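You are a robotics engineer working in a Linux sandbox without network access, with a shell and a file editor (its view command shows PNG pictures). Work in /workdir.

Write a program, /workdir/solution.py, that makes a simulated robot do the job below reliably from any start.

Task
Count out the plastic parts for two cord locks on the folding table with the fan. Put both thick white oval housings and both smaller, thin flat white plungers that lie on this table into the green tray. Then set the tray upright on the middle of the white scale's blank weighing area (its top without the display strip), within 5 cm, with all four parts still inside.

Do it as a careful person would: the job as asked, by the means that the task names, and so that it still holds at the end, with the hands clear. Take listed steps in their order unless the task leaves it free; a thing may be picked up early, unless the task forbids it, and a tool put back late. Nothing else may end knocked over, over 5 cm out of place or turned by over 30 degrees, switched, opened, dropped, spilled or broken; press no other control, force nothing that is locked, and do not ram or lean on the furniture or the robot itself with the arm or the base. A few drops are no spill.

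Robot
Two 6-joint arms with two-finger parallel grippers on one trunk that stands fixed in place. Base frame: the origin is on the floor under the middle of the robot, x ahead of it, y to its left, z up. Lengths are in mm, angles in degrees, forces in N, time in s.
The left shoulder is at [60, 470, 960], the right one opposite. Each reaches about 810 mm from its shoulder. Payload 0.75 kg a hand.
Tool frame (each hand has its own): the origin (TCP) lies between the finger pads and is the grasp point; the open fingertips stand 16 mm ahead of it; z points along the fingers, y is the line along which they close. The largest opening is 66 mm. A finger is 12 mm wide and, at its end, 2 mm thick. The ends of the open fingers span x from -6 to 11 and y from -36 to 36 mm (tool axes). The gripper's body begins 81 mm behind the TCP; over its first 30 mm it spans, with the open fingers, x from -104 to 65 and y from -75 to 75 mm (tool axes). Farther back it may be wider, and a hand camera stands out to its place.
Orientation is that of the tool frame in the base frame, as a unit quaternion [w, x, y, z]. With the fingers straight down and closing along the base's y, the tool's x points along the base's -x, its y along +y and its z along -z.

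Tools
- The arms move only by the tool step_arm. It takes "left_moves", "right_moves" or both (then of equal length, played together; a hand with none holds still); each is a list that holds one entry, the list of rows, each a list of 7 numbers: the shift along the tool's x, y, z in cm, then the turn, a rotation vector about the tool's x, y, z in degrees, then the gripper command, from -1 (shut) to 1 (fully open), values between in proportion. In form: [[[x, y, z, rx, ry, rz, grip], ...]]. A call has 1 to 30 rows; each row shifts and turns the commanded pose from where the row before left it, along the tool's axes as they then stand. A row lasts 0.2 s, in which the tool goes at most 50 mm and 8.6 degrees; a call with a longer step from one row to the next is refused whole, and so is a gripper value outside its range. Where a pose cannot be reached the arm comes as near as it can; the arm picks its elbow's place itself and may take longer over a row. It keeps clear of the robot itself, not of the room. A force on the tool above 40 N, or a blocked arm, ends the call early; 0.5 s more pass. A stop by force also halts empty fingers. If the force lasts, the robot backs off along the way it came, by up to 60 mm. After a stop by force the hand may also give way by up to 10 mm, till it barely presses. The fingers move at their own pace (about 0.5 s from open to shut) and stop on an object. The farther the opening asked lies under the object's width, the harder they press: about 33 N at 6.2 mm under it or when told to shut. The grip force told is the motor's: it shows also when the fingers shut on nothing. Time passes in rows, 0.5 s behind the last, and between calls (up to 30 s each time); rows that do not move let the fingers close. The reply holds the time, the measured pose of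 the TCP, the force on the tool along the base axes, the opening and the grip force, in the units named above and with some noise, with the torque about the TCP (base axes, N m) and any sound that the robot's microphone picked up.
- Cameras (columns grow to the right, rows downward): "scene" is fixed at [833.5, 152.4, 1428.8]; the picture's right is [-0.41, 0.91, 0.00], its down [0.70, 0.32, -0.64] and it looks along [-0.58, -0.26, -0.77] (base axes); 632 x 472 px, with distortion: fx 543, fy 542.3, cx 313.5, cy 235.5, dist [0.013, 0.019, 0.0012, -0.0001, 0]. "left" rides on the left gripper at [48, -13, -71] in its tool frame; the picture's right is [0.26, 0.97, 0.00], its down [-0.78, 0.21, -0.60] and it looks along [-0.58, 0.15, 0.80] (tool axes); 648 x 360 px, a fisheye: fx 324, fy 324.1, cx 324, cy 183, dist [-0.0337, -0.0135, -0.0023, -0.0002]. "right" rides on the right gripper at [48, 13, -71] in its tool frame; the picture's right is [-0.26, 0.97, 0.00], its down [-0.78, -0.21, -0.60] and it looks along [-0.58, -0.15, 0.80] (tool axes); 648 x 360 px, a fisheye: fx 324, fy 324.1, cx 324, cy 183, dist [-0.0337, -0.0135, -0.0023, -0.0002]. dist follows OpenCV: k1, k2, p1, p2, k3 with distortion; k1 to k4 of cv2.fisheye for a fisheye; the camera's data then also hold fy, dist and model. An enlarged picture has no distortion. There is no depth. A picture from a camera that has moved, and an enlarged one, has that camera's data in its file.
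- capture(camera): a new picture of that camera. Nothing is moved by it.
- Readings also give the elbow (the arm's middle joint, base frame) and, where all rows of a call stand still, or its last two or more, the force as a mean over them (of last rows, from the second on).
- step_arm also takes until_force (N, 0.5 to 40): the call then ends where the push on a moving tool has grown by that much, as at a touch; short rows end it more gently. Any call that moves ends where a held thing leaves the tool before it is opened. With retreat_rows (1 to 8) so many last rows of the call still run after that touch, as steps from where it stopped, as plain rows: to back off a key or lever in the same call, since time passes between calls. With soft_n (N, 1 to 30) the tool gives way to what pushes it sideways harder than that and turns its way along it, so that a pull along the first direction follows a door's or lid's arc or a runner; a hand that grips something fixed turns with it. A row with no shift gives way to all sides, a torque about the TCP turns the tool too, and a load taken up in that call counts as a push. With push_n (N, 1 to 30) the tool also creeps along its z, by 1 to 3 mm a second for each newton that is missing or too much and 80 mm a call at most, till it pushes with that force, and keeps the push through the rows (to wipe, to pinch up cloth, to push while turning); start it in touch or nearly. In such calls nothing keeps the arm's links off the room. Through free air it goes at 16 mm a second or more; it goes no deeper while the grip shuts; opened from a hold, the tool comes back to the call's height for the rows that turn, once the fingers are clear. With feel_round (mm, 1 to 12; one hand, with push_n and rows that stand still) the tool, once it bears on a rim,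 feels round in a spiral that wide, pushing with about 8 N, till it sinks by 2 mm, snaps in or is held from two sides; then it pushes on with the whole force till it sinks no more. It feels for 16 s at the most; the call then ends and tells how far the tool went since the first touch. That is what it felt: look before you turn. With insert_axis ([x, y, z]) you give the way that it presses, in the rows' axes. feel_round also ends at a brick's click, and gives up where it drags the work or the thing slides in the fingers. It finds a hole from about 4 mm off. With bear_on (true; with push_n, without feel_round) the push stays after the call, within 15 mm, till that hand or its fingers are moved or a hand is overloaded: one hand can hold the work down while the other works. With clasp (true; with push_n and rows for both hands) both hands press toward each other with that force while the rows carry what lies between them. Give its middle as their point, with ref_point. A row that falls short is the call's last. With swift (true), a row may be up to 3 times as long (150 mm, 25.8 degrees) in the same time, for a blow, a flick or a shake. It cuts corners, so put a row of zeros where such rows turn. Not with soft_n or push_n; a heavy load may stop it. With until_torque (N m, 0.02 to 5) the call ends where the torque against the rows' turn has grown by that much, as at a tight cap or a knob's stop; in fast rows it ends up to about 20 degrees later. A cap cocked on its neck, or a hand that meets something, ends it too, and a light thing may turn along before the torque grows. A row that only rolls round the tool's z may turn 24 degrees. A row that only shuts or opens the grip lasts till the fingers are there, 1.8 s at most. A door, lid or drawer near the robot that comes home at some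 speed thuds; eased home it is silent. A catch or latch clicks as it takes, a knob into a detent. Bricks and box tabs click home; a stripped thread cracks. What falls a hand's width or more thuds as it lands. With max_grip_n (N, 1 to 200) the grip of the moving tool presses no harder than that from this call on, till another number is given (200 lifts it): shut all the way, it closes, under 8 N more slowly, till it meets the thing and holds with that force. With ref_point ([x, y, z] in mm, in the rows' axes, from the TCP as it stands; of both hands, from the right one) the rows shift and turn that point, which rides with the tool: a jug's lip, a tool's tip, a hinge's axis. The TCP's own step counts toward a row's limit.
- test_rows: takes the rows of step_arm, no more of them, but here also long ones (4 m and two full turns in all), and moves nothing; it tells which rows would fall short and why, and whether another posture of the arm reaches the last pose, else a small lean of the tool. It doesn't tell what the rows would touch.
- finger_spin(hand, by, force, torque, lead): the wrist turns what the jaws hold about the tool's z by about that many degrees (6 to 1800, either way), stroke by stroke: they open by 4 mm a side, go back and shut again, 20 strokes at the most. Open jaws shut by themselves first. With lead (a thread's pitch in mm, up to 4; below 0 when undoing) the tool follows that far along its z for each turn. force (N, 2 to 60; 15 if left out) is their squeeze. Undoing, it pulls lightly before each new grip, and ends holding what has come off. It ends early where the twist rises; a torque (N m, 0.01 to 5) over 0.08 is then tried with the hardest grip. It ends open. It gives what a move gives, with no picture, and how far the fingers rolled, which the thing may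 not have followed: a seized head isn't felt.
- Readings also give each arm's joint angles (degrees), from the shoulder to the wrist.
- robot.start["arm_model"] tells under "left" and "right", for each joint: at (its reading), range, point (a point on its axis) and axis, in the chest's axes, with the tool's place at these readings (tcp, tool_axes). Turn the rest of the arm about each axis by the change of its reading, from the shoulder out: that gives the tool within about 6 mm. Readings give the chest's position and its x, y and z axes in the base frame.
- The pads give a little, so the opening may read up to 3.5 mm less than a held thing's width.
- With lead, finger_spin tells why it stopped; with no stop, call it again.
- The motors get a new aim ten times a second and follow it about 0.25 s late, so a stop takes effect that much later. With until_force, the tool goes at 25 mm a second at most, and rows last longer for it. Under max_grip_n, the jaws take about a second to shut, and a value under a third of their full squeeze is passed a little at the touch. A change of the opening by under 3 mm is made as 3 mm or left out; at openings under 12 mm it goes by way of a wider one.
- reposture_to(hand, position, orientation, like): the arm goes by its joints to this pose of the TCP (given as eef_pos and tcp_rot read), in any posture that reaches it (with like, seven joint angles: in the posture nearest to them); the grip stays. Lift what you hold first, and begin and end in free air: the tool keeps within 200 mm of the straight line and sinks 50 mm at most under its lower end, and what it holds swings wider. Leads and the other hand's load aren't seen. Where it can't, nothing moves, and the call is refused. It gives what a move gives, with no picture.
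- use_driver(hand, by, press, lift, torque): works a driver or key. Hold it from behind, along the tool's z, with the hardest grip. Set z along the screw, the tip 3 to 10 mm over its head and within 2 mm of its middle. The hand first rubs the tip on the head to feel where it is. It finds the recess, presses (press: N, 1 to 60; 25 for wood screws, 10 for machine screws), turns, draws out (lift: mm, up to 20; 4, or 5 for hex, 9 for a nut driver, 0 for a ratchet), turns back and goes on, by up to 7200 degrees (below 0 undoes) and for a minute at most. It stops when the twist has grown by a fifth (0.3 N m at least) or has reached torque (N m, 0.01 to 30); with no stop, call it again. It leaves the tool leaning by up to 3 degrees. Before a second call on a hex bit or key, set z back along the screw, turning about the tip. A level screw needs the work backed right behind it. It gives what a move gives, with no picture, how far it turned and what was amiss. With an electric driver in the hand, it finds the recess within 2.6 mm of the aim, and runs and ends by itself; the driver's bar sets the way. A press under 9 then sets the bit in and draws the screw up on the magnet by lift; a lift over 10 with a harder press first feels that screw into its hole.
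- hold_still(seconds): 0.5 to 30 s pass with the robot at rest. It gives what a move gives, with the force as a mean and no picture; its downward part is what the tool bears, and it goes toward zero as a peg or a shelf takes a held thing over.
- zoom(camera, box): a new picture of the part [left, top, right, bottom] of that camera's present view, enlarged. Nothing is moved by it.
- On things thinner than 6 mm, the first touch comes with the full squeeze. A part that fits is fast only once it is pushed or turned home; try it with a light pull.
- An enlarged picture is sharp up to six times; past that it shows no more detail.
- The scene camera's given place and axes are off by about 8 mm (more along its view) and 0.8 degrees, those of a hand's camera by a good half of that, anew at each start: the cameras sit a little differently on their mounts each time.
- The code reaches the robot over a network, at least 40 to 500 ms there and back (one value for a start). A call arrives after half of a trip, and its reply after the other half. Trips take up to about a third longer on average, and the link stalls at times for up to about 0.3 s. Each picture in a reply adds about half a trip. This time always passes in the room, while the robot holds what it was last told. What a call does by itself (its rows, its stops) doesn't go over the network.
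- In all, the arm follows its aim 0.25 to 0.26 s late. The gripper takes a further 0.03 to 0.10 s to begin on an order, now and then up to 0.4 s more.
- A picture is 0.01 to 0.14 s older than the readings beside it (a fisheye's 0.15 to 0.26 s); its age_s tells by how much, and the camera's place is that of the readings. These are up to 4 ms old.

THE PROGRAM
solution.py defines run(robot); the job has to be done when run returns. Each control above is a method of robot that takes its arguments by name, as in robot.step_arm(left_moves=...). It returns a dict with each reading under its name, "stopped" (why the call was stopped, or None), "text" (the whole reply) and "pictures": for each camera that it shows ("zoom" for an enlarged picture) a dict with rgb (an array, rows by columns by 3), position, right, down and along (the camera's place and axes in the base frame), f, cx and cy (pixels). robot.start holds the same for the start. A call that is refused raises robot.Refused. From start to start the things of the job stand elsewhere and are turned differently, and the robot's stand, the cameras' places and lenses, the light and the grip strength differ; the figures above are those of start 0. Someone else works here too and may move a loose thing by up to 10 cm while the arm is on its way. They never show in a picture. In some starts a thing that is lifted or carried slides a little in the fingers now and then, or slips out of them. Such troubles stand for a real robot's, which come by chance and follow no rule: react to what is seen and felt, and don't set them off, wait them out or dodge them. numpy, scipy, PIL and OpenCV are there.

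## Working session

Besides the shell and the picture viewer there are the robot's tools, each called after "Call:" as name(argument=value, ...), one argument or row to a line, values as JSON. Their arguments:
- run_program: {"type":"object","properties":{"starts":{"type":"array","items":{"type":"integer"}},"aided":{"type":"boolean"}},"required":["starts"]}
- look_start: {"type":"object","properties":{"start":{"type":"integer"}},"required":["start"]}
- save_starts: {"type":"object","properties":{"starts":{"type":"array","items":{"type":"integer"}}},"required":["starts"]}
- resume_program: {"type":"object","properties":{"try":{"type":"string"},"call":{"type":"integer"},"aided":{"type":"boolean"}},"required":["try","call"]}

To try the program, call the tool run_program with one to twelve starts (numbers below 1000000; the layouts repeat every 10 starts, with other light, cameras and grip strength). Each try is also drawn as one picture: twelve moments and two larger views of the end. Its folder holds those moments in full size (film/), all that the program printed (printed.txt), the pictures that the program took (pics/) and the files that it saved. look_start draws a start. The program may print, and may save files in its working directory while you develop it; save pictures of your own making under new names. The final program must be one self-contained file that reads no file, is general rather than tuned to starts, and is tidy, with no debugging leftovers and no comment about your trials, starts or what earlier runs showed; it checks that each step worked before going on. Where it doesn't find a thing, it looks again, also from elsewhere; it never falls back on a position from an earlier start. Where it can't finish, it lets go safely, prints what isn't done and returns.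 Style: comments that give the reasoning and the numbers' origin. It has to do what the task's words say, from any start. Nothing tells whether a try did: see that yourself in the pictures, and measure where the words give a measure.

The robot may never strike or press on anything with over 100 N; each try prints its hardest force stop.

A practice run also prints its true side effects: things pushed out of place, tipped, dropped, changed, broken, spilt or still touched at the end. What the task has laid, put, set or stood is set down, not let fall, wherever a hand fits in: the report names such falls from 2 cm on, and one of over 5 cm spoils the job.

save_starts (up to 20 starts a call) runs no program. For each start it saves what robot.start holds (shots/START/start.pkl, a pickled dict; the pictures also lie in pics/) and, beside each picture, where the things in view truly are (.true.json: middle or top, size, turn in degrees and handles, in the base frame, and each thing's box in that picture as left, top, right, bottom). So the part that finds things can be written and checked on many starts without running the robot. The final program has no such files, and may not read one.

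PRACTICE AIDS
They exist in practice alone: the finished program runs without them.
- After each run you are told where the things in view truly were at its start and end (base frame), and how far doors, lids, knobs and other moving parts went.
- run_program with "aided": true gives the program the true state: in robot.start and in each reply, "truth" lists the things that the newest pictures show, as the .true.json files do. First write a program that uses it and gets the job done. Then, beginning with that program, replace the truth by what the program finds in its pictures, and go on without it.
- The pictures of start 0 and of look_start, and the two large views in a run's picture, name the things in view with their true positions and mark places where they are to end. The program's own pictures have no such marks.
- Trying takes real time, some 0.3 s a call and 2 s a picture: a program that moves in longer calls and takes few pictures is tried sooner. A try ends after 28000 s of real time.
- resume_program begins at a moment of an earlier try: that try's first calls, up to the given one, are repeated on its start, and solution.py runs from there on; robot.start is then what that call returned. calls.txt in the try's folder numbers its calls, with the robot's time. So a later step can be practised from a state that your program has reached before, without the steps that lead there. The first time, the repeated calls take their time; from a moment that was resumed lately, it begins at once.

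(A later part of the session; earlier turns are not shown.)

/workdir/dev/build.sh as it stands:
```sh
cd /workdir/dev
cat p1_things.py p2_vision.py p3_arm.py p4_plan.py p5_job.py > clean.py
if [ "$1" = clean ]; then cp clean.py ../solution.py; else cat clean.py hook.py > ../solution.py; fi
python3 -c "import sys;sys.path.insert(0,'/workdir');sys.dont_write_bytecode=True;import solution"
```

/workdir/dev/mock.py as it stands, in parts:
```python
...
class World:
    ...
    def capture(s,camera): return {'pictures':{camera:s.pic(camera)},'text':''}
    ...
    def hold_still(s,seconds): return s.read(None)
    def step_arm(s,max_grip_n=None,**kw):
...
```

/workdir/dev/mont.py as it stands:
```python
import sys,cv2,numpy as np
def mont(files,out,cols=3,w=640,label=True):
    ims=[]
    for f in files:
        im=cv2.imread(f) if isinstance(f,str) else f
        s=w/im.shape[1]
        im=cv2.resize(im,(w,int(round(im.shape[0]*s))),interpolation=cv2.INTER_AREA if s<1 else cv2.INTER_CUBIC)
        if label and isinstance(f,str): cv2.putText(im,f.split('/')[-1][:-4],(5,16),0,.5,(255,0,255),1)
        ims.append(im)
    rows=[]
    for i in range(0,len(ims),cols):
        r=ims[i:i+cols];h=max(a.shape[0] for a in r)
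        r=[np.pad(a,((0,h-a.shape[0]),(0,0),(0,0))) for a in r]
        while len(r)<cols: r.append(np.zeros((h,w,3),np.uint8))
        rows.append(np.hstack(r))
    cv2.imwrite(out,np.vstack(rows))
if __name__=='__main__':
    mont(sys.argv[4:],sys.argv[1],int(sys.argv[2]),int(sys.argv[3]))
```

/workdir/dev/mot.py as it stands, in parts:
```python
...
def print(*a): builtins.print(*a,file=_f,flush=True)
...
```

```bash
cd /workdir/dev; sh build.sh clean; for d in ../runs/023_*; do echo "== $d  feet: $(grep HELD $d/log.txt | sed 's/.*foot \([0-9]*\).*/\1/' | tr '\n' ' ')"; awk '/>> carry_tray/{exit} /TRUTH moved|!!|>> lay_in/' $d/log.txt | sed 's/TRUTH moved green parts//; s/C(.*call/call/; s/\.0//g; s/ P(.*//' | cut -c1-110; done
```

```text
== ../runs/023_start201  feet: 742 734 744 746 
>> lay_in_tray  call 41 t=81
>> lay_in_tray  call 112 t=179
    tray [400, -39, 717] -> [402, -20, 717] -5 tilt 0 foot 700
!! steer ALARM right [732.4, 733.6, 732, 731.1, 732.4, 731.9, 731.6, 731.7, 732.9, 732.2, 730]
    tray [402, -20, 717] -> [396, -22, 717] -5 tilt 0 foot 700
>> lay_in_tray  call 198 t=296
    tray [395, -24, 717] -> [392, -21, 717] -5 tilt 0 foot 700
>> lay_in_tray  call 267 t=400
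    tray [392, -17, 717] -> [390, -20, 717] -5 tilt 0 foot 700
== ../runs/023_start300  feet: 747 738 745 746 
>> lay_in_tray  call 41 t=79
    tray [442, -22, 717] -> [440, -25, 717] -2 tilt 0 foot 700
    tray [440, -24, 717] -> [444, -24, 717] -3 tilt 0 foot 700
    tray [444, -24, 717] -> [442, -28, 717] -3 tilt 0 foot 700
>> lay_in_tray  call 111 t=174
    tray [443, -28, 717] -> [464, -36, 717] -8 tilt 0 foot 700
!! steer ALARM right [732.1, 738.9, 731.1, 732, 732.5, 725.6]
>> lay_in_tray  call 188 t=279
    tray [464, -35, 717] -> [467, -38, 717] -8 tilt 0 foot 700
    tray [467, -38, 717] -> [464, -42, 717] -9 tilt 0 foot 700
>> lay_in_tray  call 261 t=380
    tray [463, -42, 717] -> [468, -43, 717] -9 tilt 0 foot 700
== ../runs/023_start301  feet: 741 736 744 743 750 761 
>> lay_in_tray  call 42 t=65
    tray [403, -35, 717] -> [398, -35, 717] -2 tilt 0 foot 700
    tray [398, -35, 717] -> [393, -39, 717] -2 tilt 0 foot 700
>> lay_in_tray  call 116 t=136
    tray [393, -39, 717] -> [397, -19, 717] -5 tilt 0 foot 700
!! steer ALARM right [732, 732.8, 731.5, 731.9, 731.3, 731.9, 731.5, 730.4, 730.7, 731.9, 728.8]
    tray [399, -16, 717] -> [394, -17, 717] -5 tilt 0 foot 700
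    tray [394, -17, 717] -> [391, -21, 717] -6 tilt 0 foot 700
>> lay_in_tray  call 203 t=223
    tray [393, -23, 717] -> [389, -20, 717] -6 tilt 0 foot 700
>> lay_in_tray  call 318 t=346
!! ease BLOCKED right [749.7, 741.8, 738.1, 736.1, 743.4] err [ 0.3 -1.1 28.4] F [ 8.7 11.9 -8.7]
    tray [390, -19, 717] -> [389, -23, 717] -6 tilt 0 foot 700
    tray [389, -23, 717] -> [387, -26, 717] -7 tilt 0 foot 700
== ../runs/023_start302  feet: 741 736 745 742 746 
>> lay_in_tray  call 41 t=60
    tray [464, -113, 717] -> [465, -116, 717] -85 tilt 0 foot 700
    tray [465, -116, 717] -> [459, -122, 717] -85 tilt 0 foot 700
>> lay_in_tray  call 113 t=125
    tray [459, -122, 717] -> [475, -103, 717] -83 tilt 0 foot 700
!! steer ALARM right [732, 733, 732.6, 732, 732.1, 732.9, 731.7, 731.2]
    tray [478, -99, 717] -> [478, -103, 717] -83 tilt 0 foot 700
    tray [478, -103, 717] -> [474, -106, 717] -83 tilt 0 foot 700
>> lay_in_tray  call 210 t=211
>> lay_in_tray  call 276 t=272
    tray [475, -107, 717] -> [472, -111, 717] -82 tilt 0 foot 700
== ../runs/023_start303  feet: 742 738 749 744 
>> lay_in_tray  call 39 t=68
    tray [443, 3, 717] -> [439, 6, 717] 179 tilt 0 foot 700
    tray [439, 6, 717] -> [433, -1, 717] 179 tilt 0 foot 700
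>> lay_in_tray  call 102 t=146
    tray [433, 0, 717] -> [437, 19, 717] 171 tilt 0 foot 700
!! steer ALARM right [734.7, 733.9, 736.1, 734.8, 732.7, 732.7, 733.7, 733.3, 729.6]
    tray [438, 19, 717] -> [439, 22, 717] 169 tilt 0 foot 700
    tray [439, 22, 717] -> [443, 38, 717] 165 tilt 0 foot 700
    tray [443, 38, 717] -> [433, 16, 717] 179 tilt 0 foot 700
!! steer ALARM right [738.2, 739.4, 738.8, 741.6, 738, 738.5, 738.7, 733.6]
    tray [434, 17, 717] -> [430, 17, 717] 178 tilt 0 foot 700
    tray [430, 17, 717] -> [427, 14, 717] 178 tilt 0 foot 700
>> lay_in_tray  call 189 t=243
    tray [432, 12, 717] -> [436, 14, 717] 179 tilt 0 foot 700
>> lay_in_tray  call 255 t=318
    tray [434, 17, 717] -> [431, 20, 717] 179 tilt 0 foot 700
    tray [431, 20, 717] -> [427, 16, 717] -179 tilt 0 foot 700
== ../runs/023_start304  feet: 742 735 740 743 
>> lay_in_tray  call 44 t=78
    tray [407, -50, 717] -> [403, -53, 717] 84 tilt 0 foot 700
    tray [403, -53, 717] -> [400, -49, 717] 85 tilt 0 foot 700
>> lay_in_tray  call 116 t=158
    tray [400, -49, 717] -> [404, -39, 717] 83 tilt 0 foot 700
!! steer ALARM right [732, 732.7, 731.2, 733, 731.8, 732.5, 732.8, 730.5, 731.6]
    tray [405, -36, 717] -> [401, -36, 717] 82 tilt 0 foot 700
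>> lay_in_tray  call 204 t=248
    tray [401, -36, 717] -> [397, -36, 717] 82 tilt 0 foot 700
    tray [397, -36, 717] -> [391, -43, 717] 83 tilt 0 foot 700
>> lay_in_tray  call 291 t=336
== ../runs/023_start305  feet: 744 737 742 747 
>> lay_in_tray  call 42 t=68
    tray [465, -30, 717] -> [466, -33, 717] 86 tilt 0 foot 700
    tray [466, -33, 717] -> [461, -37, 717] 86 tilt 0 foot 700
>> lay_in_tray  call 114 t=154
    tray [461, -37, 717] -> [470, -24, 717] 88 tilt 0 foot 700
    tray [470, -23, 717] -> [467, -53, 739] 71 tilt 21 foot 698
!! steer ALARM right [731.2, 731.7, 733.2, 733, 733.9, 732.3, 732.4, 732.4, 733.9, 730.1]
    tray [467, -53, 739] -> [470, -44, 717] 71 tilt 0 foot 700
>> lay_in_tray  call 198 t=248
    tray [470, -45, 717] -> [469, -50, 717] 71 tilt 0 foot 700
    tray [469, -50, 717] -> [466, -53, 717] 70 tilt 0 foot 700
>> lay_in_tray  call 263 t=318
    tray [466, -52, 717] -> [469, -53, 717] 70 tilt 0 foot 700
    tray [469, -53, 717] -> [466, -58, 717] 70 tilt 0 foot 700
== ../runs/023_start306  feet: 746 738 745 750 
>> lay_in_tray  call 41 t=67
>> lay_in_tray  call 110 t=147
    tray [501, -28, 717] -> [514, -34, 717] -113 tilt 0 foot 700
!! steer ALARM left [734.5, 736.2, 733.8, 735, 737.9, 734.2, 734.6, 734.3, 734.3, 730.5]
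    tray [515, -35, 717] -> [513, -39, 717] -113 tilt 0 foot 700
    tray [513, -39, 717] -> [511, -36, 717] -114 tilt 0 foot 700
>> lay_in_tray  call 195 t=241
>> lay_in_tray  call 258 t=312
    tray [512, -37, 717] -> [517, -37, 717] -113 tilt 0 foot 700
    tray [517, -37, 717] -> [515, -40, 717] -113 tilt 0 foot 700
== ../runs/023_start307  feet: 748 738 745 748 
>> lay_in_tray  call 42 t=61
    tray [376, -74, 717] -> [380, -74, 717] 95 tilt 0 foot 700
>> lay_in_tray  call 122 t=130
    tray [379, -76, 717] -> [380, -71, 717] 93 tilt 0 foot 700
    tray [381, -71, 717] -> [386, -51, 717] 91 tilt 0 foot 700
!! steer ALARM right [731.7, 733, 732.3, 731.5, 731.7, 731.2, 731.7, 732.1, 730.8]
    tray [386, -50, 717] -> [390, -51, 717] 91 tilt 0 foot 700
    tray [390, -51, 717] -> [388, -54, 717] 90 tilt 0 foot 700
>> lay_in_tray  call 209 t=209
    tray [387, -55, 717] -> [388, -59, 717] 90 tilt 0 foot 700
    tray [388, -59, 717] -> [386, -62, 717] 90 tilt 0 foot 700
>> lay_in_tray  call 277 t=274
== ../runs/023_start308  feet: 744 739 749 749 
>> lay_in_tray  call 42 t=68
    tray [480, 0, 717] -> [483, -3, 717] -90 tilt 0 foot 700
    tray [483, -3, 717] -> [480, -6, 717] -91 tilt 0 foot 700
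>> lay_in_tray  call 111 t=144
    tray [480, -6, 717] -> [483, 15, 717] -91 tilt 0 foot 700
    tray [482, 15, 717] -> [492, -5, 726] -104 tilt 8 foot 699
!! steer ALARM right [732, 733.5, 733.7, 733.6, 736.4, 735.1, 733.4, 735, 734.7, 733]
    tray [492, -5, 726] -> [493, -3, 717] -104 tilt 0 foot 700
    tray [495, 0, 717] -> [500, -1, 717] -103 tilt 0 foot 700
    tray [500, -1, 717] -> [497, -4, 717] -103 tilt 0 foot 700
>> lay_in_tray  call 197 t=231
    tray [496, -4, 717] -> [497, -1, 717] -104 tilt 0 foot 700
    tray [497, -1, 717] -> [495, 2, 717] -103 tilt 0 foot 700
>> lay_in_tray  call 281 t=306
    tray [495, 5, 717] -> [493, 8, 717] -103 tilt 0 foot 700
== ../runs/023_start309  feet: 742 734 745 744 
>> lay_in_tray  call 45 t=84
!! STOP/SOUND call 46 stopped in row 3 (right hand): the held thing left the tool; the commanded pose is now t
!! SETBACK stopped in row 3 (right hand): the held thing left the tool; the commanded pose is now the measured
>> lay_in_tray  call 80 t=141
!! STOP/SOUND call 81 stopped in row 3 (right hand): the held thing left the tool; the commanded pose is now t
!! SETBACK stopped in row 3 (right hand): the held thing left the tool; the commanded pose is now the measured
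>> lay_in_tray  call 116 t=206
    tray [433, 36, 717] -> [429, 33, 717] 69 tilt 0 foot 700
    tray [430, 34, 717] -> [426, 36, 717] 69 tilt 0 foot 700
    tray [426, 36, 717] -> [422, 33, 717] 69 tilt 0 foot 700
>> lay_in_tray  call 186 t=292
    tray [422, 33, 717] -> [423, 39, 717] 67 tilt 0 foot 700
    tray [423, 39, 717] -> [429, 58, 717] 66 tilt 0 foot 700
!! steer ALARM right [732.7, 734.5, 732.5, 732.8, 733.9, 732.9, 730.4]
    tray [429, 59, 717] -> [434, 74, 717] 63 tilt 0 foot 700
    tray [435, 75, 717] -> [421, 65, 717] 72 tilt 0 foot 700
!! steer ALARM right [738.7, 739.6, 740.2, 742, 739.6, 739.7, 736.7]
    tray [421, 67, 717] -> [416, 67, 717] 72 tilt 0 foot 700
    tray [416, 67, 717] -> [412, 62, 717] 72 tilt 0 foot 700
>> lay_in_tray  call 288 t=399
>> lay_in_tray  call 356 t=471
!! STOP/SOUND call 357 stopped in row 3 (left hand): the held thing left the tool; the commanded pose is now t
!! SETBACK stopped in row 3 (left hand): the held thing left the tool; the commanded pose is now the measured 
>> lay_in_tray  call 395 t=524
    tray [410, 62, 717] -> [408, 65, 717] 73 tilt 0 foot 700
```

```bash
cd /workdir/runs; grep -n ">> \(fetch\|lay_in\|carry_tray\|survey\|search\)\|!!\|HELD" 023_start301/log.txt | cut -c1-200; echo; awk '/call 318 t=346/{f=1} f{print; n++} n>34{exit}' 023_start301/log.txt | grep -v "follow -> None" | cut -c1-230; echo; grep -n ">> \(fetch\|lay_in\|carry_tray\|survey\|search\)\|!!\|HELD" 023_start302/log.txt | cut -c1-150 | tail -12
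```

```text
2:>> survey  call 0 t=0
49:>> search  call 15 t=32
51:>> fetch  plunger(357,-239 y249 b0 s0.90 err[ 3 22]) call 17 t=32
74:>> lay_in_tray  C(0.7 right P([ 352.4 -253.9  700. ] h-24 t0) 18  st369)  call 42 t=65
84:   HELD tip [399.6 -21.7 746. ] true part [401.0, -26.0, 744.0] tilt 9 foot 741.0 true tray [401.0, -37.0, 717.0] => tray in arm frame [399.6 -32.7] believed [398.3 -34.6]
103:>> search  call 89 t=105
105:>> fetch  plunger(332,-189 y257 b0 s0.90 err[ 3 21]) call 91 t=105
127:>> lay_in_tray  C(0.7 right P([ 325.8 -201.1  700. ] h-17 t0) 18  st383)  call 116 t=136
136:!! steer ALARM right [732.0, 732.8, 731.5, 731.9, 731.3, 731.9, 731.5, 730.4, 730.7, 731.9, 728.8] P([389.9 -51.5 731.9] h82 t0) err [-13.9 -54.6  -3.1]
144:   HELD tip [392.1 -30.1 738.4] true part [394.0, -34.0, 739.0] tilt 8 foot 736.0 true tray [397.0, -18.0, 717.0] => tray in arm frame [395.1 -14.1] believed [393.9 -16.6]
164:>> search  call 173 t=187
166:>> fetch  housing(270,118 y137 b0 s0.89 err[ 1 15]) call 175 t=187
189:>> lay_in_tray  C(4.1 left P([266.9  90.2 700. ] h-45 t20) 16  st512)  call 203 t=223
199:   HELD tip [362.4 -15.8 752.2] true part [373.0, -4.0, 753.0] tilt 29 foot 744.0 true tray [391.0, -21.0, 717.0] => tray in arm frame [380.4 -32.8] believed [389.5 -19.9]
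224:>> search  call 250 t=273
253:>> fetch  housing(355,-342 y96 b0 s0.90 err[-11  16]) call 281 t=304
281:>> lay_in_tray  C(7.1 right P([ 365.8 -355.   700. ] h-86 t30) 16  st376)  call 318 t=346
290:   HELD tip [404.1 -67.3 749.8] true part [409.0, -72.0, 750.0] tilt 16 foot 743.0 true tray [388.0, -17.0, 717.0] => tray in arm frame [383.1 -12.3] believed [390.8 -66.5]
293:!! ease BLOCKED right [749.7, 741.8, 738.1, 736.1, 743.4] err [ 0.3 -1.1 28.4] F [ 8.7 11.9 -8.7]
302:   HELD tip [405.3 -40.2 753.8] true part [407.0, -44.0, 755.0] tilt 5 foot 750.0 true tray [391.0, -19.0, 717.0] => tray in arm frame [389.3 -15.2] believed [390.8 -66.5]
325:>> carry_tray  call 375 t=399
395:>> search  call 429 t=470
397:>> fetch  housing(464,1 y163 b0 s0.86 err[ 1 20]) call 431 t=470
414:!! SETBACK the part no longer lies as it did
437:>> search  call 449 t=498
439:>> fetch  housing(464,1 y163 b0 s0.86 err[ 1 20]) call 451 t=498
468:>> lay_in_tray  C(11.2 left P([460.7 -34.4 700. ] h-36 t30) 18  st550)  call 488 t=540
478:   HELD tip [466.1 139.6 768.4] true part [472.0, 150.0, 768.0] tilt 20 foot 761.0 true tray [495.0, 143.0, 735.0] => tray in arm frame [489.1 132.6] believed [491.3 135.4]
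506:>> search  call 532 t=582
596:>> carry_tray  call 611 t=672

>> lay_in_tray  C(7.1 right P([ 365.8 -355.   700. ] h-86 t30) 16  st376)  call 318 t=346
   move right P([ 360.1 -352.2  747.6] h-86 t30) err [-1.7 -1.2 -1.4] F [ 8.1  6.1 -9.1] 
   cheapest -> C(5.7 right P([404.8 -66.8 703. ] h19 t17)   st484)
   steer right [741.5, 744.1, 741.7, 744.2, 745.0, 745.6, 745.7, 747.2, 748.2, 749.8, 749.8] P([404.8 -66.8 750.3] h19 t17) err [-0.7 -0.4 -0.5]
   HELD tip [404.1 -67.3 749.8] true part [409.0, -72.0, 750.0] tilt 16 foot 743.0 true tray [388.0, -17.0, 717.0] => tray in arm frame [383.1 -12.3] believed [390.8 -66.5]
   fit_outline pic129 -> ('None', array([0., 0.]), 0.0)
   move right P([404.8 -66.8 750.3] h19 t17) err [-0.5  1.  -0.6] F [ -9.  -12.1   4.6] 
!! ease BLOCKED right [749.7, 741.8, 738.1, 736.1, 743.4] err [ 0.3 -1.1 28.4] F [ 8.7 11.9 -8.7]
   move right P([405.1 -67.9 752.6] h20 t17) err [0.6 0.  0.5] F [10.3 13.2 -9.1] 
   cheapest -> C(7.2 right P([405.5 -39.8 703. ] h51 t24)   st473)
   steer right [753.1, 753.1, 755.3, 752.6, 753.8] P([405.5 -39.8 753.8] h51 t24) err [-0.1 -0.4 -0. ]
   HELD tip [405.3 -40.2 753.8] true part [407.0, -44.0, 755.0] tilt 5 foot 750.0 true tray [391.0, -19.0, 717.0] => tray in arm frame [389.3 -15.2] believed [390.8 -66.5]
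   fit_outline pic135 -> ('None', array([0., 0.]), 0.0)
   move right P([405.5 -39.8 753.8] h51 t24) err [0.6 0.7 0.8] F [10.7 14.1 -7. ] 
   ease right [754.7, 749.0, 740.0, 733.4, 724.8, 716.3] err [0.1 0.3 1.3] F [ -7.3 -10.9   6.4]
   touch right [716.3, 714.3, 712.7, 711.8, 710.9, 709.1, 708.8, 708.6, 708.4] xyerr [1.1 1.5] z 708.5 F [ 9.8 11.6  2.7]
   TRUTH moved green parts tray [390.0, -19.0, 717.0] -> [389.0, -23.0, 717.0] -6.0 tilt 0 foot 700.0
   grip right 25 -> 24.1 P([404.9 -39.7 708.6] h52 t25)
>> next_step  call 367 t=388
   TRUTH moved green parts tray [389.0, -23.0, 717.0] -> [387.0, -26.0, 717.0] -7.0 tilt 0 foot 700.0
   move right P([404.9 -39.7 758. ] h52 t25) err [-2.6 -3.1 -5.8] F [ 9.1 11.3 -8.8] 
   move right P([402.3 -42.8 758. ] h51 t24) err [-0.1 -0.1 -0.1] F [ 8.7  9.8 -8.2] 
>> look_into_tray  call 370 t=392
>> inspect  tray(391,-66 y-91 b0 s0.13 err[  4 -40]) 260 call 370 t=392
   cheapest -> C(-0.6 right P([ 363.6 -105.3  859.6] h81 t10)   st524)

197:>> lay_in_tray  C(5.7 right P([275.6 -78.2 700. ] h9 t0) 24  st453)  call 210 t=211
207:   HELD tip [ 455.3 -103.1  747.5] true part [458.0, -109.0, 750.0] tilt 10 foot 745.0 true tray [474.0, -106.0, 717.0] => tray in arm frame [ 471
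224:>> search  call 251 t=244
226:>> fetch  plunger(374,-62 y174 b0 s0.73 err[-4  0]) call 253 t=244
250:>> lay_in_tray  C(5.0 right P([375.9 -56.3 700. ] h-6 t10) 12  st507)  call 276 t=272
260:   HELD tip [488.2 -63.1 746.8] true part [490.0, -69.0, 745.0] tilt 13 foot 742.0 true tray [474.0, -104.0, 717.0] => tray in arm frame [472.2 -9
278:>> carry_tray  call 314 t=302
334:>> search  call 359 t=359
336:>> fetch  plunger(544,-74 y180 b0 s0.90 err[ 0 -1]) call 361 t=359
365:>> lay_in_tray  C(20.7 right P([547.2 -60.7 700. ] h12 t30) 14  st552)  call 401 t=398
374:   HELD tip [370.  -88.5 751.7] true part [370.0, -97.0, 752.0] tilt 150 foot 746.0 true tray [370.0, -69.0, 717.0] => tray in arm frame [370.  -6
392:>> carry_tray  call 439 t=429
```

```bash
cd /workdir/runs; sed -n '199,256p;310,330p' 023_start301/log.txt | grep -v "follow -> None\|   move \|find_parts pic[0-9]* -> \[\]" | cut -c1-260; echo ....; sed -n '330,397p' 023_start301/log.txt | grep "TRUTH\|>>\|find_parts\|fit_out\|grip" | cut -c1-230; echo ======; sed -n '258,282p' 023_start302/log.txt | grep -v "follow -> None\|   move " | cut -c1-300
```

```text
   HELD tip [362.4 -15.8 752.2] true part [373.0, -4.0, 753.0] tilt 29 foot 744.0 true tray [391.0, -21.0, 717.0] => tray in arm frame [380.4 -32.8] believed [389.5 -19.9]
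   fit_outline pic86 -> ('tray(381,-33 y-8 b0 s0.28 err[-10 -12])', array([0.7, 2.4]), -3.3)
   ease left [752.9, 745.0, 736.8, 727.0, 721.4, 715.1] err [-0.1 -0.5  0.1] F [-8.9 14.1  3.8]
   TRUTH moved green parts tray [393.0, -23.0, 717.0] -> [389.0, -20.0, 717.0] -6.0 tilt 0 foot 700.0
   touch left [715.1, 713.6, 711.4, 711.0, 710.9, 706.9, 706.7, 706.6, 706.2, 706.3] xyerr [ 2.1 -2.6] z 706.4 F [ 4.2 -7.9  8.4]
   grip left 25 -> 24.8 P([355.3 -30.5 705.1] h-28 t10)
>> next_step  call 239 t=252
>> look_into_tray  call 243 t=256
>> inspect  tray(381,-33 y-8 b0 s0.28 err[ -7 -16]) 260 call 243 t=256
   cheapest -> C(0.0 right P([322.8 -77.6 849.7] h54 t0)   st489)
>> find_again  pic87 tray(381,-33 y-8 b0 s0.28 err[ -7 -16]) call 246 t=265
   find_outline pic87 -> tray(396,-0 y-10 b0 s0.40 err[ 8 17])
   cheapest -> C(0.0 left P([338.5  44.6 850.5] h-55 t0)   st525)
>> find_again  pic88 tray(396,-0 y-10 b0 s0.40 err[ 8 17]) call 249 t=273
   find_outline pic88 -> tray(411,-27 y-98 b0 s0.47 err[ 23 -10])
   fit_outline pic88 -> ('tray(391,-66 y-91 b0 s0.13 err[  3 -49])', array([-9.2,  9.4]), 6.7)
   find_parts pic89 -> [plunger(374,-50 y-6 b3 s0.86 err[-12 -18]) housing(346,-63 y154 b3 s0.78 err[-40 -31]!TYPE) housing(368,-81 y-2 b3 s0.71 err[-18 -49]!TYPE)]
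>> search  call 250 t=273
   cheapest -> C(0.4 right P([ 406.8 -112.5  912. ] h42 t0)   st531)
   cheapest -> C(-0.6 left P([304.4  89.7 927.1] h-88 t10)   st521)
   cheapest -> C(-0.9 right P([ 272.4 -188.3  926.2] h48 t10)   st434)
   find_parts pic114 -> [housing(355,-342 y96 b0 s0.90 err[-11  16])]
>> fetch  housing(355,-342 y96 b0 s0.90 err[-11  16]) call 281 t=304
>> watch  tray(391,-66 y-91 b0 s0.13 err[  3 -49]) right call 281 t=304
   find_outline pic115 -> tray(394,-20 y-12 b0 s0.51 err[ 6 -3])
   TRUTH moved green parts tray [389.0, -23.0, 717.0] -> [387.0, -26.0, 717.0] -7.0 tilt 0 foot 700.0
>> look_into_tray  call 370 t=392
>> inspect  tray(391,-66 y-91 b0 s0.13 err[  4 -40]) 260 call 370 t=392
   cheapest -> C(-0.6 right P([ 363.6 -105.3  859.6] h81 t10)   st524)
>> find_again  pic136 tray(391,-66 y-91 b0 s0.13 err[  4 -40]) call 372 t=396
   find_outline pic136 -> tray(391,-18 y-9 b0 s0.32 err[4 8])
   cheapest -> C(0.0 right P([333.  -62.6 849.7] h54 t0)   st507)
>> find_again  pic137 tray(391,-18 y-9 b0 s0.32 err[4 8]) call 374 t=399
   find_outline pic137 -> tray(383,-20 y-9 b0 s0.35 err[-4  6])
   fit_outline pic137 -> ('tray(384,-25 y-9 b0 s0.79 err[-3  1])', array([-3.8, -0.3]), -3.5)
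   find_parts pic138 -> [plunger(389,-12 y349 b3 s0.92 err[-1  0]) plunger(378,-37 y353 b3 s0.91 err[-1  1]) housing(402,-46 y49 b3 s0.90 err[-2  1]) housing(361,-21 y154 b3 s0.87 err[-1  2])]
>> carry_tray  call 375 t=399
>> inspect  scale(470,158 y0 b0 s0.86 err[ 0 18]) 340 call 375 t=399
   cheapest -> C(-0.8 left P([400.  173.4 936.6] h-37 t10)   st528)
>> find_again  pic139 scale(470,158 y0 b0 s0.86 err[ 0 18]) call 378 t=408
....
>> find_again  pic139 scale(470,158 y0 b0 s0.86 err[ 0 18]) call 378 t=408
>> find_again  pic140 scale(484,132 y-3 b0 s0.61 err[14 -8]) call 380 t=411
   fit_outline pic140 -> ('scale(466,130 y-2 b0 s0.77 err[ -4 -10])', array([0.3, 3.4]), -0.8)
>> choose_tray_move  False call 380 t=411
>> watch  scale(466,130 y-2 b0 s0.77 err[ -4 -10]) left call 380 t=411
   fit_outline pic144 -> ('scale(465,138 y-2 b0 s0.63 err[-5 -2])', array([-0.1,  3.9]), 0.5)
>> grasp_tray  left [180 0 1 12] call 385 t=417
   fit_outline pic145 -> ('tray(373,-38 y-10 b0 s0.86 err[-14 -12])', array([2. , 2.7]), -4.9)
   fit_outline pic146 -> ('tray(374,-40 y-10 b0 s0.76 err[-13 -14])', array([2. , 2.9]), -4.1)
   TRUTH moved green parts tray [387.0, -26.0, 717.0] -> [392.0, -27.0, 718.0] -6.0 tilt 0 foot 700.0
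   grip left 0 -> 1.8 P([316.4 -35.  713.9] h-102 t17)
   TRUTH moved green parts tray [392.0, -27.0, 718.0] -> [391.0, -27.0, 753.0] -7.0 tilt 1 foot 734.0
   TRUTH moved green parts tray [390.0, -26.0, 754.0] -> [404.0, -2.0, 754.0] -7.0 tilt 2 foot 734.0
   TRUTH moved green parts tray [404.0, -2.0, 754.0] -> [419.0, 22.0, 755.0] -7.0 tilt 2 foot 735.0
   TRUTH moved green parts tray [419.0, 22.0, 755.0] -> [434.0, 48.0, 756.0] -7.0 tilt 2 foot 735.0
   TRUTH moved green parts tray [434.0, 48.0, 756.0] -> [449.0, 71.0, 755.0] -7.0 tilt 2 foot 734.0
   TRUTH moved green parts tray [449.0, 71.0, 755.0] -> [463.0, 95.0, 755.0] -7.0 tilt 3 foot 733.0
   TRUTH moved green parts tray [463.0, 95.0, 755.0] -> [478.0, 121.0, 756.0] -7.0 tilt 3 foot 734.0
   TRUTH moved green parts tray [478.0, 121.0, 756.0] -> [494.0, 145.0, 757.0] -7.0 tilt 3 foot 735.0
   TRUTH moved green parts tray [494.0, 145.0, 757.0] -> [493.0, 147.0, 742.0] -7.0 tilt 3 foot 720.0
   grip left 14 -> 13.9 P([423.2 143.2 726.7] h-103 t18)
   grip left 28 -> 27.7 P([422.6 143.4 726. ] h-102 t17)
>> next_step  call 421 t=459
>> look_into_tray  call 423 t=461
>> inspect  tray(483,137 y-10 b18 s0.76 err[-12  -6]) 340 call 423 t=461
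>> find_again  pic149 tray(483,137 y-10 b18 s0.76 err[-12  -6]) call 425 t=465
>> find_again  pic150 tray(531,118 y-101 b18 s0.32 err[ 36 -25]) call 428 t=470
>> find_again  pic150 scale(465,138 y-2 b0 s0.63 err[-5 -2]) call 428 t=470
   fit_outline pic150 -> ('None', array([0., 0.]), 0.0)
>> find_again  pic150 scale(491,131 y-1 b0 s0.43 err[21 -9]) call 428 t=470
   find_parts pic151 -> []
>> search  call 429 t=470
   find_parts pic153 -> [housing(464,1 y163 b0 s0.86 err[ 1 20])]
>> fetch  housing(464,1 y163 b0 s0.86 err[ 1 20]) call 431 t=470
======
   steer right [746.0, 746.3, 750.5, 750.3, 746.8] P([489.6 -63.5 748. ] h43 t24) err [-1.3  0.4 -1.2]
   HELD tip [488.2 -63.1 746.8] true part [490.0, -69.0, 745.0] tilt 13 foot 742.0 true tray [474.0, -104.0, 717.0] => tray in arm frame [472.2 -98.1] believed [472.6 -93.9]
   fit_outline pic112 -> ('tray(474,-100 y-80 b0 s0.32 err[0 4])', array([0.1, 1.1]), -2.0)
   ease right [741.5, 737.5, 731.4, 725.5, 717.5] err [-0.7  1.7  2.5] F [-11.9 -10.5   6.2]
   touch right [717.5, 714.6, 712.8, 711.2, 709.6, 707.9, 707.9, 707.4, 707.4] xyerr [2.3 0.7] z 707.4 F [14.5 13.   2.4]
   grip right 23 -> 22.9 P([491.8 -68.1 707.6] h44 t25)
>> next_step  call 308 t=296
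   TRUTH moved green parts tray [475.0, -107.0, 717.0] -> [472.0, -111.0, 717.0] -82.0 tilt 0 foot 700.0
>> look_into_tray  call 311 t=300
>> inspect  tray(474,-100 y-80 b0 s0.32 err[ 2 11]) 260 call 311 t=300
   cheapest -> C(0.0 right P([ 410.4 -132.3  849.2] h42 t0)   st503)
>> find_again  pic113 tray(474,-100 y-80 b0 s0.32 err[ 2 11]) call 313 t=302
   find_outline pic113 -> tray(478,-97 y-80 b0 s0.40 err[ 6 14])
   fit_outline pic113 -> ('tray(468,-105 y-80 b0 s0.81 err[-4  6])', array([-0.6,  1.9]), -3.0)
   find_parts pic114 -> [plunger(480,-103 y313 b3 s0.94 err[-4  8]) plunger(488,-73 y45 b3 s0.93 err[-4  8]) housing(451,-79 y17 b3 s0.92 err[-3  7]) housing(455,-107 y101 b3 s0.92 err[-2  7])]
>> carry_tray  call 314 t=302
>> inspect  scale(482,112 y0 b0 s0.77 err[ 12 -28]) 340 call 314 t=302
   cheapest -> C(0.0 left P([398.9 153.1 930.5] h-40 t0)   st505)
```

```bash
cd /workdir/runs; awk '/>> grasp_tray/{f=1} f{print; n++} n>24{exit}' 023_start302/log.txt | cut -c1-200; awk '$1>=318 && $1<=345' 023_start302/calls.txt | paste - - - -; awk '/>> grasp_tray/{f=1} f{print; n++} n>14{exit}' 023_start301/log.txt | cut -c1-200;  awk '$1>=385 && $1<=402' 023_start301/calls.txt | paste - - - -; sed -n '/^def find_outline/,/^def traded_area/p' ../dev/p2_vision.py
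```

```text
>> grasp_tray  right [270 0 -1 0] call 320 t=315
   move right P([ 394.1 -165.4  834.7] h100 t12) err [-3.6 -0.5 -5.4] F [ -9.8 -11.1   1. ] via P([ 329.3 -228.   885.6] h86 t15)
   find_outline pic118 -> tray(475,-102 y-76 b0 s0.40 err[3 9])
   fit_outline pic118 -> ('tray(470,-102 y-79 b0 s0.80 err[-2  9])', array([-0.7,  1. ]), -2.3)
   move right P([ 418.4 -111.9  749.7] h101 t12) err [ 0.4 -2.5 -1. ] F [ -9.7 -12.    5.4] via P([ 404.5 -138.9  789.5] h100 t12)
   find_outline pic119 -> tray(470,-95 y-79 b0 s0.32 err[-2 16])
   fit_outline pic119 -> ('tray(471,-101 y-80 b0 s0.59 err[-1 10])', array([-0.5,  1.4]), -2.2)
   move right P([ 420.5 -110.   744.8] h100 t12) err [0.5 1.1 0.8] F [-10.2 -11.6   5.7] 
   ease right [745.6, 737.3, 729.9, 722.1, 715.4] err [ 0.3 -0.8  2.9] F [-8.9 -9.9  5.8]
   TRUTH moved green parts tray [472.0, -111.0, 717.0] -> [479.0, -109.0, 718.0] -83.0 tilt 1 foot 700.0
   grip right 0 -> 1.9 P([ 428.1 -108.6  715. ] h100 t12)
   TRUTH moved green parts tray [479.0, -109.0, 718.0] -> [480.0, -109.0, 754.0] -83.0 tilt 2 foot 735.0
   move right P([ 428.1 -108.6  755.9] h100 t12) err [ 1.6 -0.6 -4.8] F [ 11.6  12.5 -10.8] 
   TRUTH moved green parts tray [480.0, -109.0, 754.0] -> [479.0, -110.0, 757.0] -83.0 tilt 1 foot 739.0
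   move right P([ 429.8 -109.3  755.9] h100 t12) err [-1.1 -0.2 -1. ] F [ 7.6  9.7 -9.1] 
   follow -> None
   TRUTH moved green parts tray [479.0, -110.0, 757.0] -> [456.0, -103.0, 758.0] -83.0 tilt 1 foot 739.0
   TRUTH moved green parts tray [456.0, -103.0, 758.0] -> [435.0, -94.0, 757.0] -83.0 tilt 1 foot 739.0
   TRUTH moved green parts tray [435.0, -94.0, 757.0] -> [413.0, -87.0, 756.0] -83.0 tilt 1 foot 737.0
   TRUTH moved green parts tray [413.0, -87.0, 756.0] -> [390.0, -78.0, 756.0] -83.0 tilt 1 foot 737.0
   TRUTH moved green parts tray [390.0, -78.0, 756.0] -> [369.0, -70.0, 757.0] -83.0 tilt 1 foot 738.0
   steer right [755.0, 755.8, 755.7, 755.5, 755.8, 757.0] P([315.2 -69.4 755.9] h100 t12) err [1.  0.8 1.1]
   follow -> None
   TRUTH moved green parts tray [369.0, -70.0, 757.0] -> [367.0, -74.0, 726.0] -83.0 tilt 1 foot 707.0
   move right P([315.2 -69.4 724.9] h100 t12) err [-1.6 -2.9  1.4] F [ -6.1 -10.3   6.5] 
318 315.1 s step_arm	319 315.1 s capture	320 315.2 s capture	321 319.5 s step_arm
322 319.5 s capture	323 322.3 s step_arm	324 322.3 s capture	325 323.6 s step_arm
326 324.6 s step_arm	327 325.5 s step_arm	328 326.5 s step_arm	329 327.4 s step_arm
330 329.0 s step_arm	331 330.8 s step_arm	332 331.5 s step_arm	333 331.6 s capture
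334 331.7 s capture	335 333.0 s step_arm	336 333.9 s step_arm	337 335.1 s step_arm
338 336.2 s step_arm	339 337.2 s step_arm	340 337.2 s capture	341 337.4 s capture
342 339.2 s step_arm	343 340.0 s step_arm	344 340.7 s step_arm	345 341.5 s step_arm
>> grasp_tray  left [180 0 1 12] call 385 t=417
   move left P([298.9  57.5 823.7] h-101 t17) err [3.2 0.3 0.3] F [-6.5 14.   1.7] via P([366.2 146.  824.3] h-101 t17)
   find_outline pic145 -> tray(375,-61 y-13 b0 s0.36 err[-12 -35])
   fit_outline pic145 -> ('tray(373,-38 y-10 b0 s0.86 err[-14 -12])', array([2. , 2.7]), -4.9)
   move left P([307.7 -23.  749.4] h-103 t17) err [ 0.4  1.2 -0.6] F [-7.6 16.3  3. ] via P([304.9  17.4 786.7] h-102 t17)
   find_outline pic146 -> tray(376,-39 y-10 b0 s0.25 err[-11 -13])
   fit_outline pic146 -> ('tray(374,-40 y-10 b0 s0.76 err[-13 -14])', array([2. , 2.9]), -4.1)
   move left P([309.7 -26.9 744.6] h-102 t17) err [0.5 0.2 0.1] F [-7.8 17.3  4.3] 
   ease left [744.7, 738.8, 727.8, 721.0, 713.9] err [0.7 0.9 0.9] F [-7.6 13.6  6.6]
   TRUTH moved green parts tray [387.0, -26.0, 717.0] -> [392.0, -27.0, 718.0] -6.0 tilt 0 foot 700.0
   grip left 0 -> 1.8 P([316.4 -35.  713.9] h-102 t17)
   TRUTH moved green parts tray [392.0, -27.0, 718.0] -> [391.0, -27.0, 753.0] -7.0 tilt 1 foot 734.0
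   move left P([316.4 -35.  754.9] h-102 t17) err [-0.1  0.9 -3.1] F [  7.3 -16.2  -8.4] 
   move left P([316.3 -34.1 754.9] h-102 t17) err [-0.3  1.1 -1.1] F [  5.6 -10.7  -8.8] 
   follow -> None
385 417.8 s capture	386 421.5 s step_arm	387 421.6 s capture	388 424.5 s step_arm
389 424.6 s capture	390 426.1 s step_arm	391 427.1 s step_arm	392 428.2 s step_arm
393 429.2 s step_arm	394 430.2 s step_arm	395 431.8 s step_arm	396 433.6 s step_arm
397 434.5 s step_arm	398 434.6 s capture	399 435.9 s step_arm	400 437.1 s step_arm
401 438.4 s step_arm	402 439.6 s step_arm		
def find_outline(view, guess, half, turning=90, apart_from=None):
    """The tray, the scale or the fan's foot, within `half` of the guessed place and `turning` of its turn.

    The score is about the share of the outline that shows the thing's colour inside and not outside.
    What the black robot hides counts neither way, so a partly hidden thing is still placed rightly.
    """
    shape, best = guess.shape, guess
    reach = np.hypot(shape.length, shape.width) / 2 + shape.height + 15
    # A few degrees of camera error stretch a picture by some per cent, hence the bands' widths.
    for step, band, span in ((6, 18, half), (3, 10, 24), (1.5, shape.length / 25, 6)):
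        xy = grid(best.xy, span + reach, step)
        inner, outer = (view.from_above(layer, xy, best.top) for layer in view.colours_of(shape))
        allowed = ((np.abs(xy - best.xy) <= span) & (np.abs(xy - guess.xy) <= half)).all(-1)
        if apart_from:
            allowed &= apart_from.beside(xy) > shape.width / 3
        # Where only one straight edge shows, a faint pull toward the guess settles the place along it.
        bias = np.where(allowed, -0.01 * norm((xy - guess.xy) / half), -9)
        yaws = guess.yaw + np.arange(-turning, turning + 1, 7.5) if step > 2 else best.yaw + np.arange(-6, 7, 1.5)
        tried = []
        for yaw in yaws if turning else [guess.yaw]:
            d = replace(best, yaw=yaw).outlines_from(view.position, grid(best.xy, reach, step)).min(0)
            edge = -np.sign(d) * ramp(np.abs(d), 0, 0.4 * band) * ramp(np.abs(d), 1.5 * band, 0.6 * band)
            inside, outside, body = (k / k.sum() for k in (edge.clip(0), (-edge).clip(0), d < -band))
            # Both colours have to show, and no table may show through the thing.
            score = (np.sqrt((correlate(inner, inside) * correlate(outer, outside)).clip(0))
                     - 0.5 * correlate(inner, outside) - correlate(outer, 0.5 * inside + body) + bias)
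            i = np.unravel_index(np.argmax(score), score.shape)
            tried.append(replace(guess, xy=xy[i], yaw=yaw, score=float(score[i])))
        best = max(tried, key=lambda thing: thing.score)
    return best


def traded_area(before, after, thing):
```

```bash
cd /workdir/dev; cat > griptest.py <<'EOF'
import numpy as np
def run(robot):
    s = robot.hold_still(seconds=0.5) if HOLD else robot.start
    side = "left" if s["left_gripper_width"] < 60 else "right"
    def show(tag):
        T = robot.capture(camera="scene")["truth"]
        if isinstance(T, dict):
            T = T.get('things') or [t for v in T.values() for t in (v['things'] if isinstance(v, dict) else v)]
        print(tag, ' '.join('%s%s/%s/%s' % (t['name'].split()[-1][0], [int(v) for v in t['centre']], int(t['yaw']), t['tilt']) for t in T if 'cord' in t['name'] or t['name'] == 'green parts tray'))
    def grip(ws, f):
        r = robot.step_arm(**{side + "_moves": [[[0, 0, 0, 0, 0, 0, 2 * w / 66 - 1] for w in ws]]}, max_grip_n=f)
        show('%s f%s -> w%.1f F%.1f t%.1f %s' % (ws[-1], f, r[side + '_gripper_width'], r[side + '_grip_force'], r['time_s'], r['stopped'] or ''))
    for ws, f in PLAN:
        grip(ws, f)
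EOF
(echo "HOLD=0;PLAN=[([0]*4,200),([0]*4,200)]"; cat griptest.py) > ../solution.py
```

```text
(no output)
```

Call:
resume_program(
  try="023_start302",
  call=329,
  aided=true,
)

```text
start 302: the program ran to its end; ended at 331 s after 4 calls; force stops 0; side effects: pass tray is still touched; picture: runs/024_start302/film.png
truly, at the start (base frame, mm): cord lock housing middle [276.0, -88.0, 704.0], turned -84.0 degrees; pass tray top [463.0, -114.0, 704.0], turned -85.0 degrees; cord lock plunger middle [378.0, -62.0, 702.0], turned 173.0 degrees; cord lock housing middle [344.0, -206.0, 704.0], turned -66.0 degrees; cord lock plunger middle [357.0, -161.0, 702.0], turned 165.0 degrees; green parts tray middle [463.0, -114.0, 717.0], turned -85.0 degrees; kitchen scale pan top [488.0, 140.0, 718.0], turned -90.0 degrees; desk fan vanes middle [696.0, -256.0, 965.0], turned to -0.0 degrees (shut 0.0, open 180.0); kitchen scale tare button middle [384.0, 85.0, 719.0], slid to -0.0 (shut 0.0, open 2.0); desk fan middle [689.0, -215.0, 899.0], turned 10.0 degrees; beaker of tea middle [400.0, -500.0, 753.0], turned -90.0 degrees; spray bottle trigger middle [406.0, -614.0, 925.0], turned to -0.0 degrees (shut 0.0, open 20.0); kitchen scale middle [470.0, 140.0, 709.0], turned -90.0 degrees; desk fan speed dial middle [701.0, -284.0, 747.0], turned to 0.0 degrees (shut 0.0, open 120.0); folding table middle [549.0, -251.0, 350.0], turned -84.0 degrees; spray bottle middle [410.0, -650.0, 835.0], turned -84.0 degrees
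truly, at the end (base frame, mm): cord lock housing middle [464.0, -113.0, 708.0], turned -82.0 degrees; pass tray top [479.0, -109.0, 705.0], turned -83.0 degrees; cord lock plunger middle [499.0, -80.0, 707.0], turned -139.0 degrees; cord lock housing middle [461.0, -84.0, 708.0], turned -167.0 degrees; cord lock plunger middle [490.0, -110.0, 707.0], turned 130.0 degrees; green parts tray middle [479.0, -109.0, 718.0], turned -83.0 degrees; kitchen scale pan top [488.0, 140.0, 718.0], turned -90.0 degrees; kitchen scale tare button middle [384.0, 85.0, 719.0], slid to -0.0 (shut 0.0, open 2.0); folding table middle [549.0, -251.0, 350.0], turned -84.0 degrees; kitchen scale middle [470.0, 140.0, 709.0], turned -90.0 degrees; desk fan middle [689.0, -215.0, 899.0], turned 10.0 degrees; desk fan speed dial middle [701.0, -284.0, 747.0], turned to 0.0 degrees (shut 0.0, open 120.0); desk fan vanes middle [696.0, -256.0, 965.0], turned to 0.0 degrees (shut 0.0, open 180.0); beaker of tea middle [400.0, -500.0, 753.0], turned -90.0 degrees
truly, parts that move: desk fan vanes turns from 0 (shut) to 180 (open) degrees: -0 at the start, -0 to -0 on the way, 0 at the end; kitchen scale tare button slides from 0 (shut) to 2 (open) mm: -0 at the start, -0 to -0 on the way, -0 at the end; spray bottle trigger turns from 0 (shut) to 20 (open) degrees: -0 at the start, -0 to -0 on the way, -0 at the end; desk fan speed dial turns from 0 (shut) to 120 (open) degrees: 0 at the start, 0 to 0 on the way, 0 at the end
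0 f200 -> w1.9 F27.1 t329.0  h[464, -113, 708]/-82/1 p[499, -80, 707]/-139/1 h[460, -84, 708]/-167/1 p[490, -110, 707]/130/1 t[479, -109, 718]/-83/1
0 f200 -> w1.9 F26.9 t330.4  h[464, -113, 708]/-82/1 p[499, -80, 707]/-139/1 h[461, -84, 708]/-167/1 p[490, -110, 707]/130/1 t[479, -109, 718]/-83/1
```

```bash
cd /workdir/dev; sh build.sh clean; cd /workdir/runs; ls 023_start302/pics/*.png | sed -n '120,132p' | xargs -n1 basename | tr '\n' ' '; echo; ls 023_start301/pics/*.png | sed -n '147,157p' | xargs -n1 basename | tr '\n' ' '; python3 /workdir/dev/mont.py /tmp/m.png 4 480 $(ls 023_start302/pics/*.png | sed -n '122,129p') $(ls 023_start301/pics/*.png | sed -n '149,156p'); sed -n '/>> grasp_tray  right \[270 0 -1 0\] call 320/,/>> fetch/p' 023_start302/log.txt | tail -18 | cut -c1-240
```

```text
345_scene.png 347_right.png 349_right.png 358_scene.png 359_left.png 365_scene.png 366_left.png 384_right.png 385_zoom.png 386_scene.png 387_zoom.png 389_left.png 390_scene.png 
413_left.png 415_left.png 417_left.png 426_scene.png 434_scene.png 453_left.png 457_left.png 458_zoom.png 459_scene.png 460_zoom.png 462_right.png    TRUTH moved green parts tray [369.0, -69.0, 722.0] -> [368.0, -71.0, 719.0] -83.0 tilt 1 foot 700.0
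   touch right [726.4, 725.7, 724.5, 722.2, 718.8, 718.5, 718.2, 718.0, 717.8] xyerr [1.1 2.4] z 718.0 F [1.6 6.8 9.1]
   grip right 14 -> 14.1 P([314.9 -71.2 714.3] h100 t12)
   grip right 28 -> 27.8 P([315.1 -71.3 713.5] h100 t12)
   move right P([305.1 -72.9 760.4] h100 t12) err [ 1.6 -0.2 -0.5] F [ 7.3 13.8 -8.7] 
>> next_step  call 354 t=350
>> look_into_tray  call 355 t=352
>> inspect  tray(358,-62 y-80 b0 s0.59 err[-12   7]) 260 call 355 t=352
   cheapest -> C(-0.9 right P([318.4 -85.1 858.9] h54 t10)   st518)
   move left P([265.  289.7 933.1] h-85 t20) err [-0.1  0.2 -2. ] F [-10.6   4.   -3.6] via P([264.9 290.2 935. ] h-65 t19)
   move right P([318.4 -85.1 858.9] h54 t10) err [1.1 1.7 1.7] F [-11.  -15.9  -1.4] via P([311.9 -80.2 809. ] h77 t4)
>> find_again  pic124 tray(358,-62 y-80 b0 s0.59 err[-12   7]) call 358 t=359
   find_outline pic124 -> tray(367,-62 y-80 b0 s0.42 err[-3  7])
   fit_outline pic124 -> ('tray(366,-62 y-80 b0 s0.85 err[-4  7])', array([-1.2,  1.1]), -2.7)
   find_parts pic125 -> [housing(375,-37 y167 b3 s0.93 err[-3  7]) housing(381,-60 y105 b3 s0.88 err[-3  8]) plunger(398,-57 y321 b3 s0.77 err[-3  8])]
>> search  call 359 t=359
   find_parts pic127 -> [plunger(544,-74 y180 b0 s0.90 err[ 0 -1])]
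>> fetch  plunger(544,-74 y180 b0 s0.90 err[ 0 -1]) call 361 t=359
```

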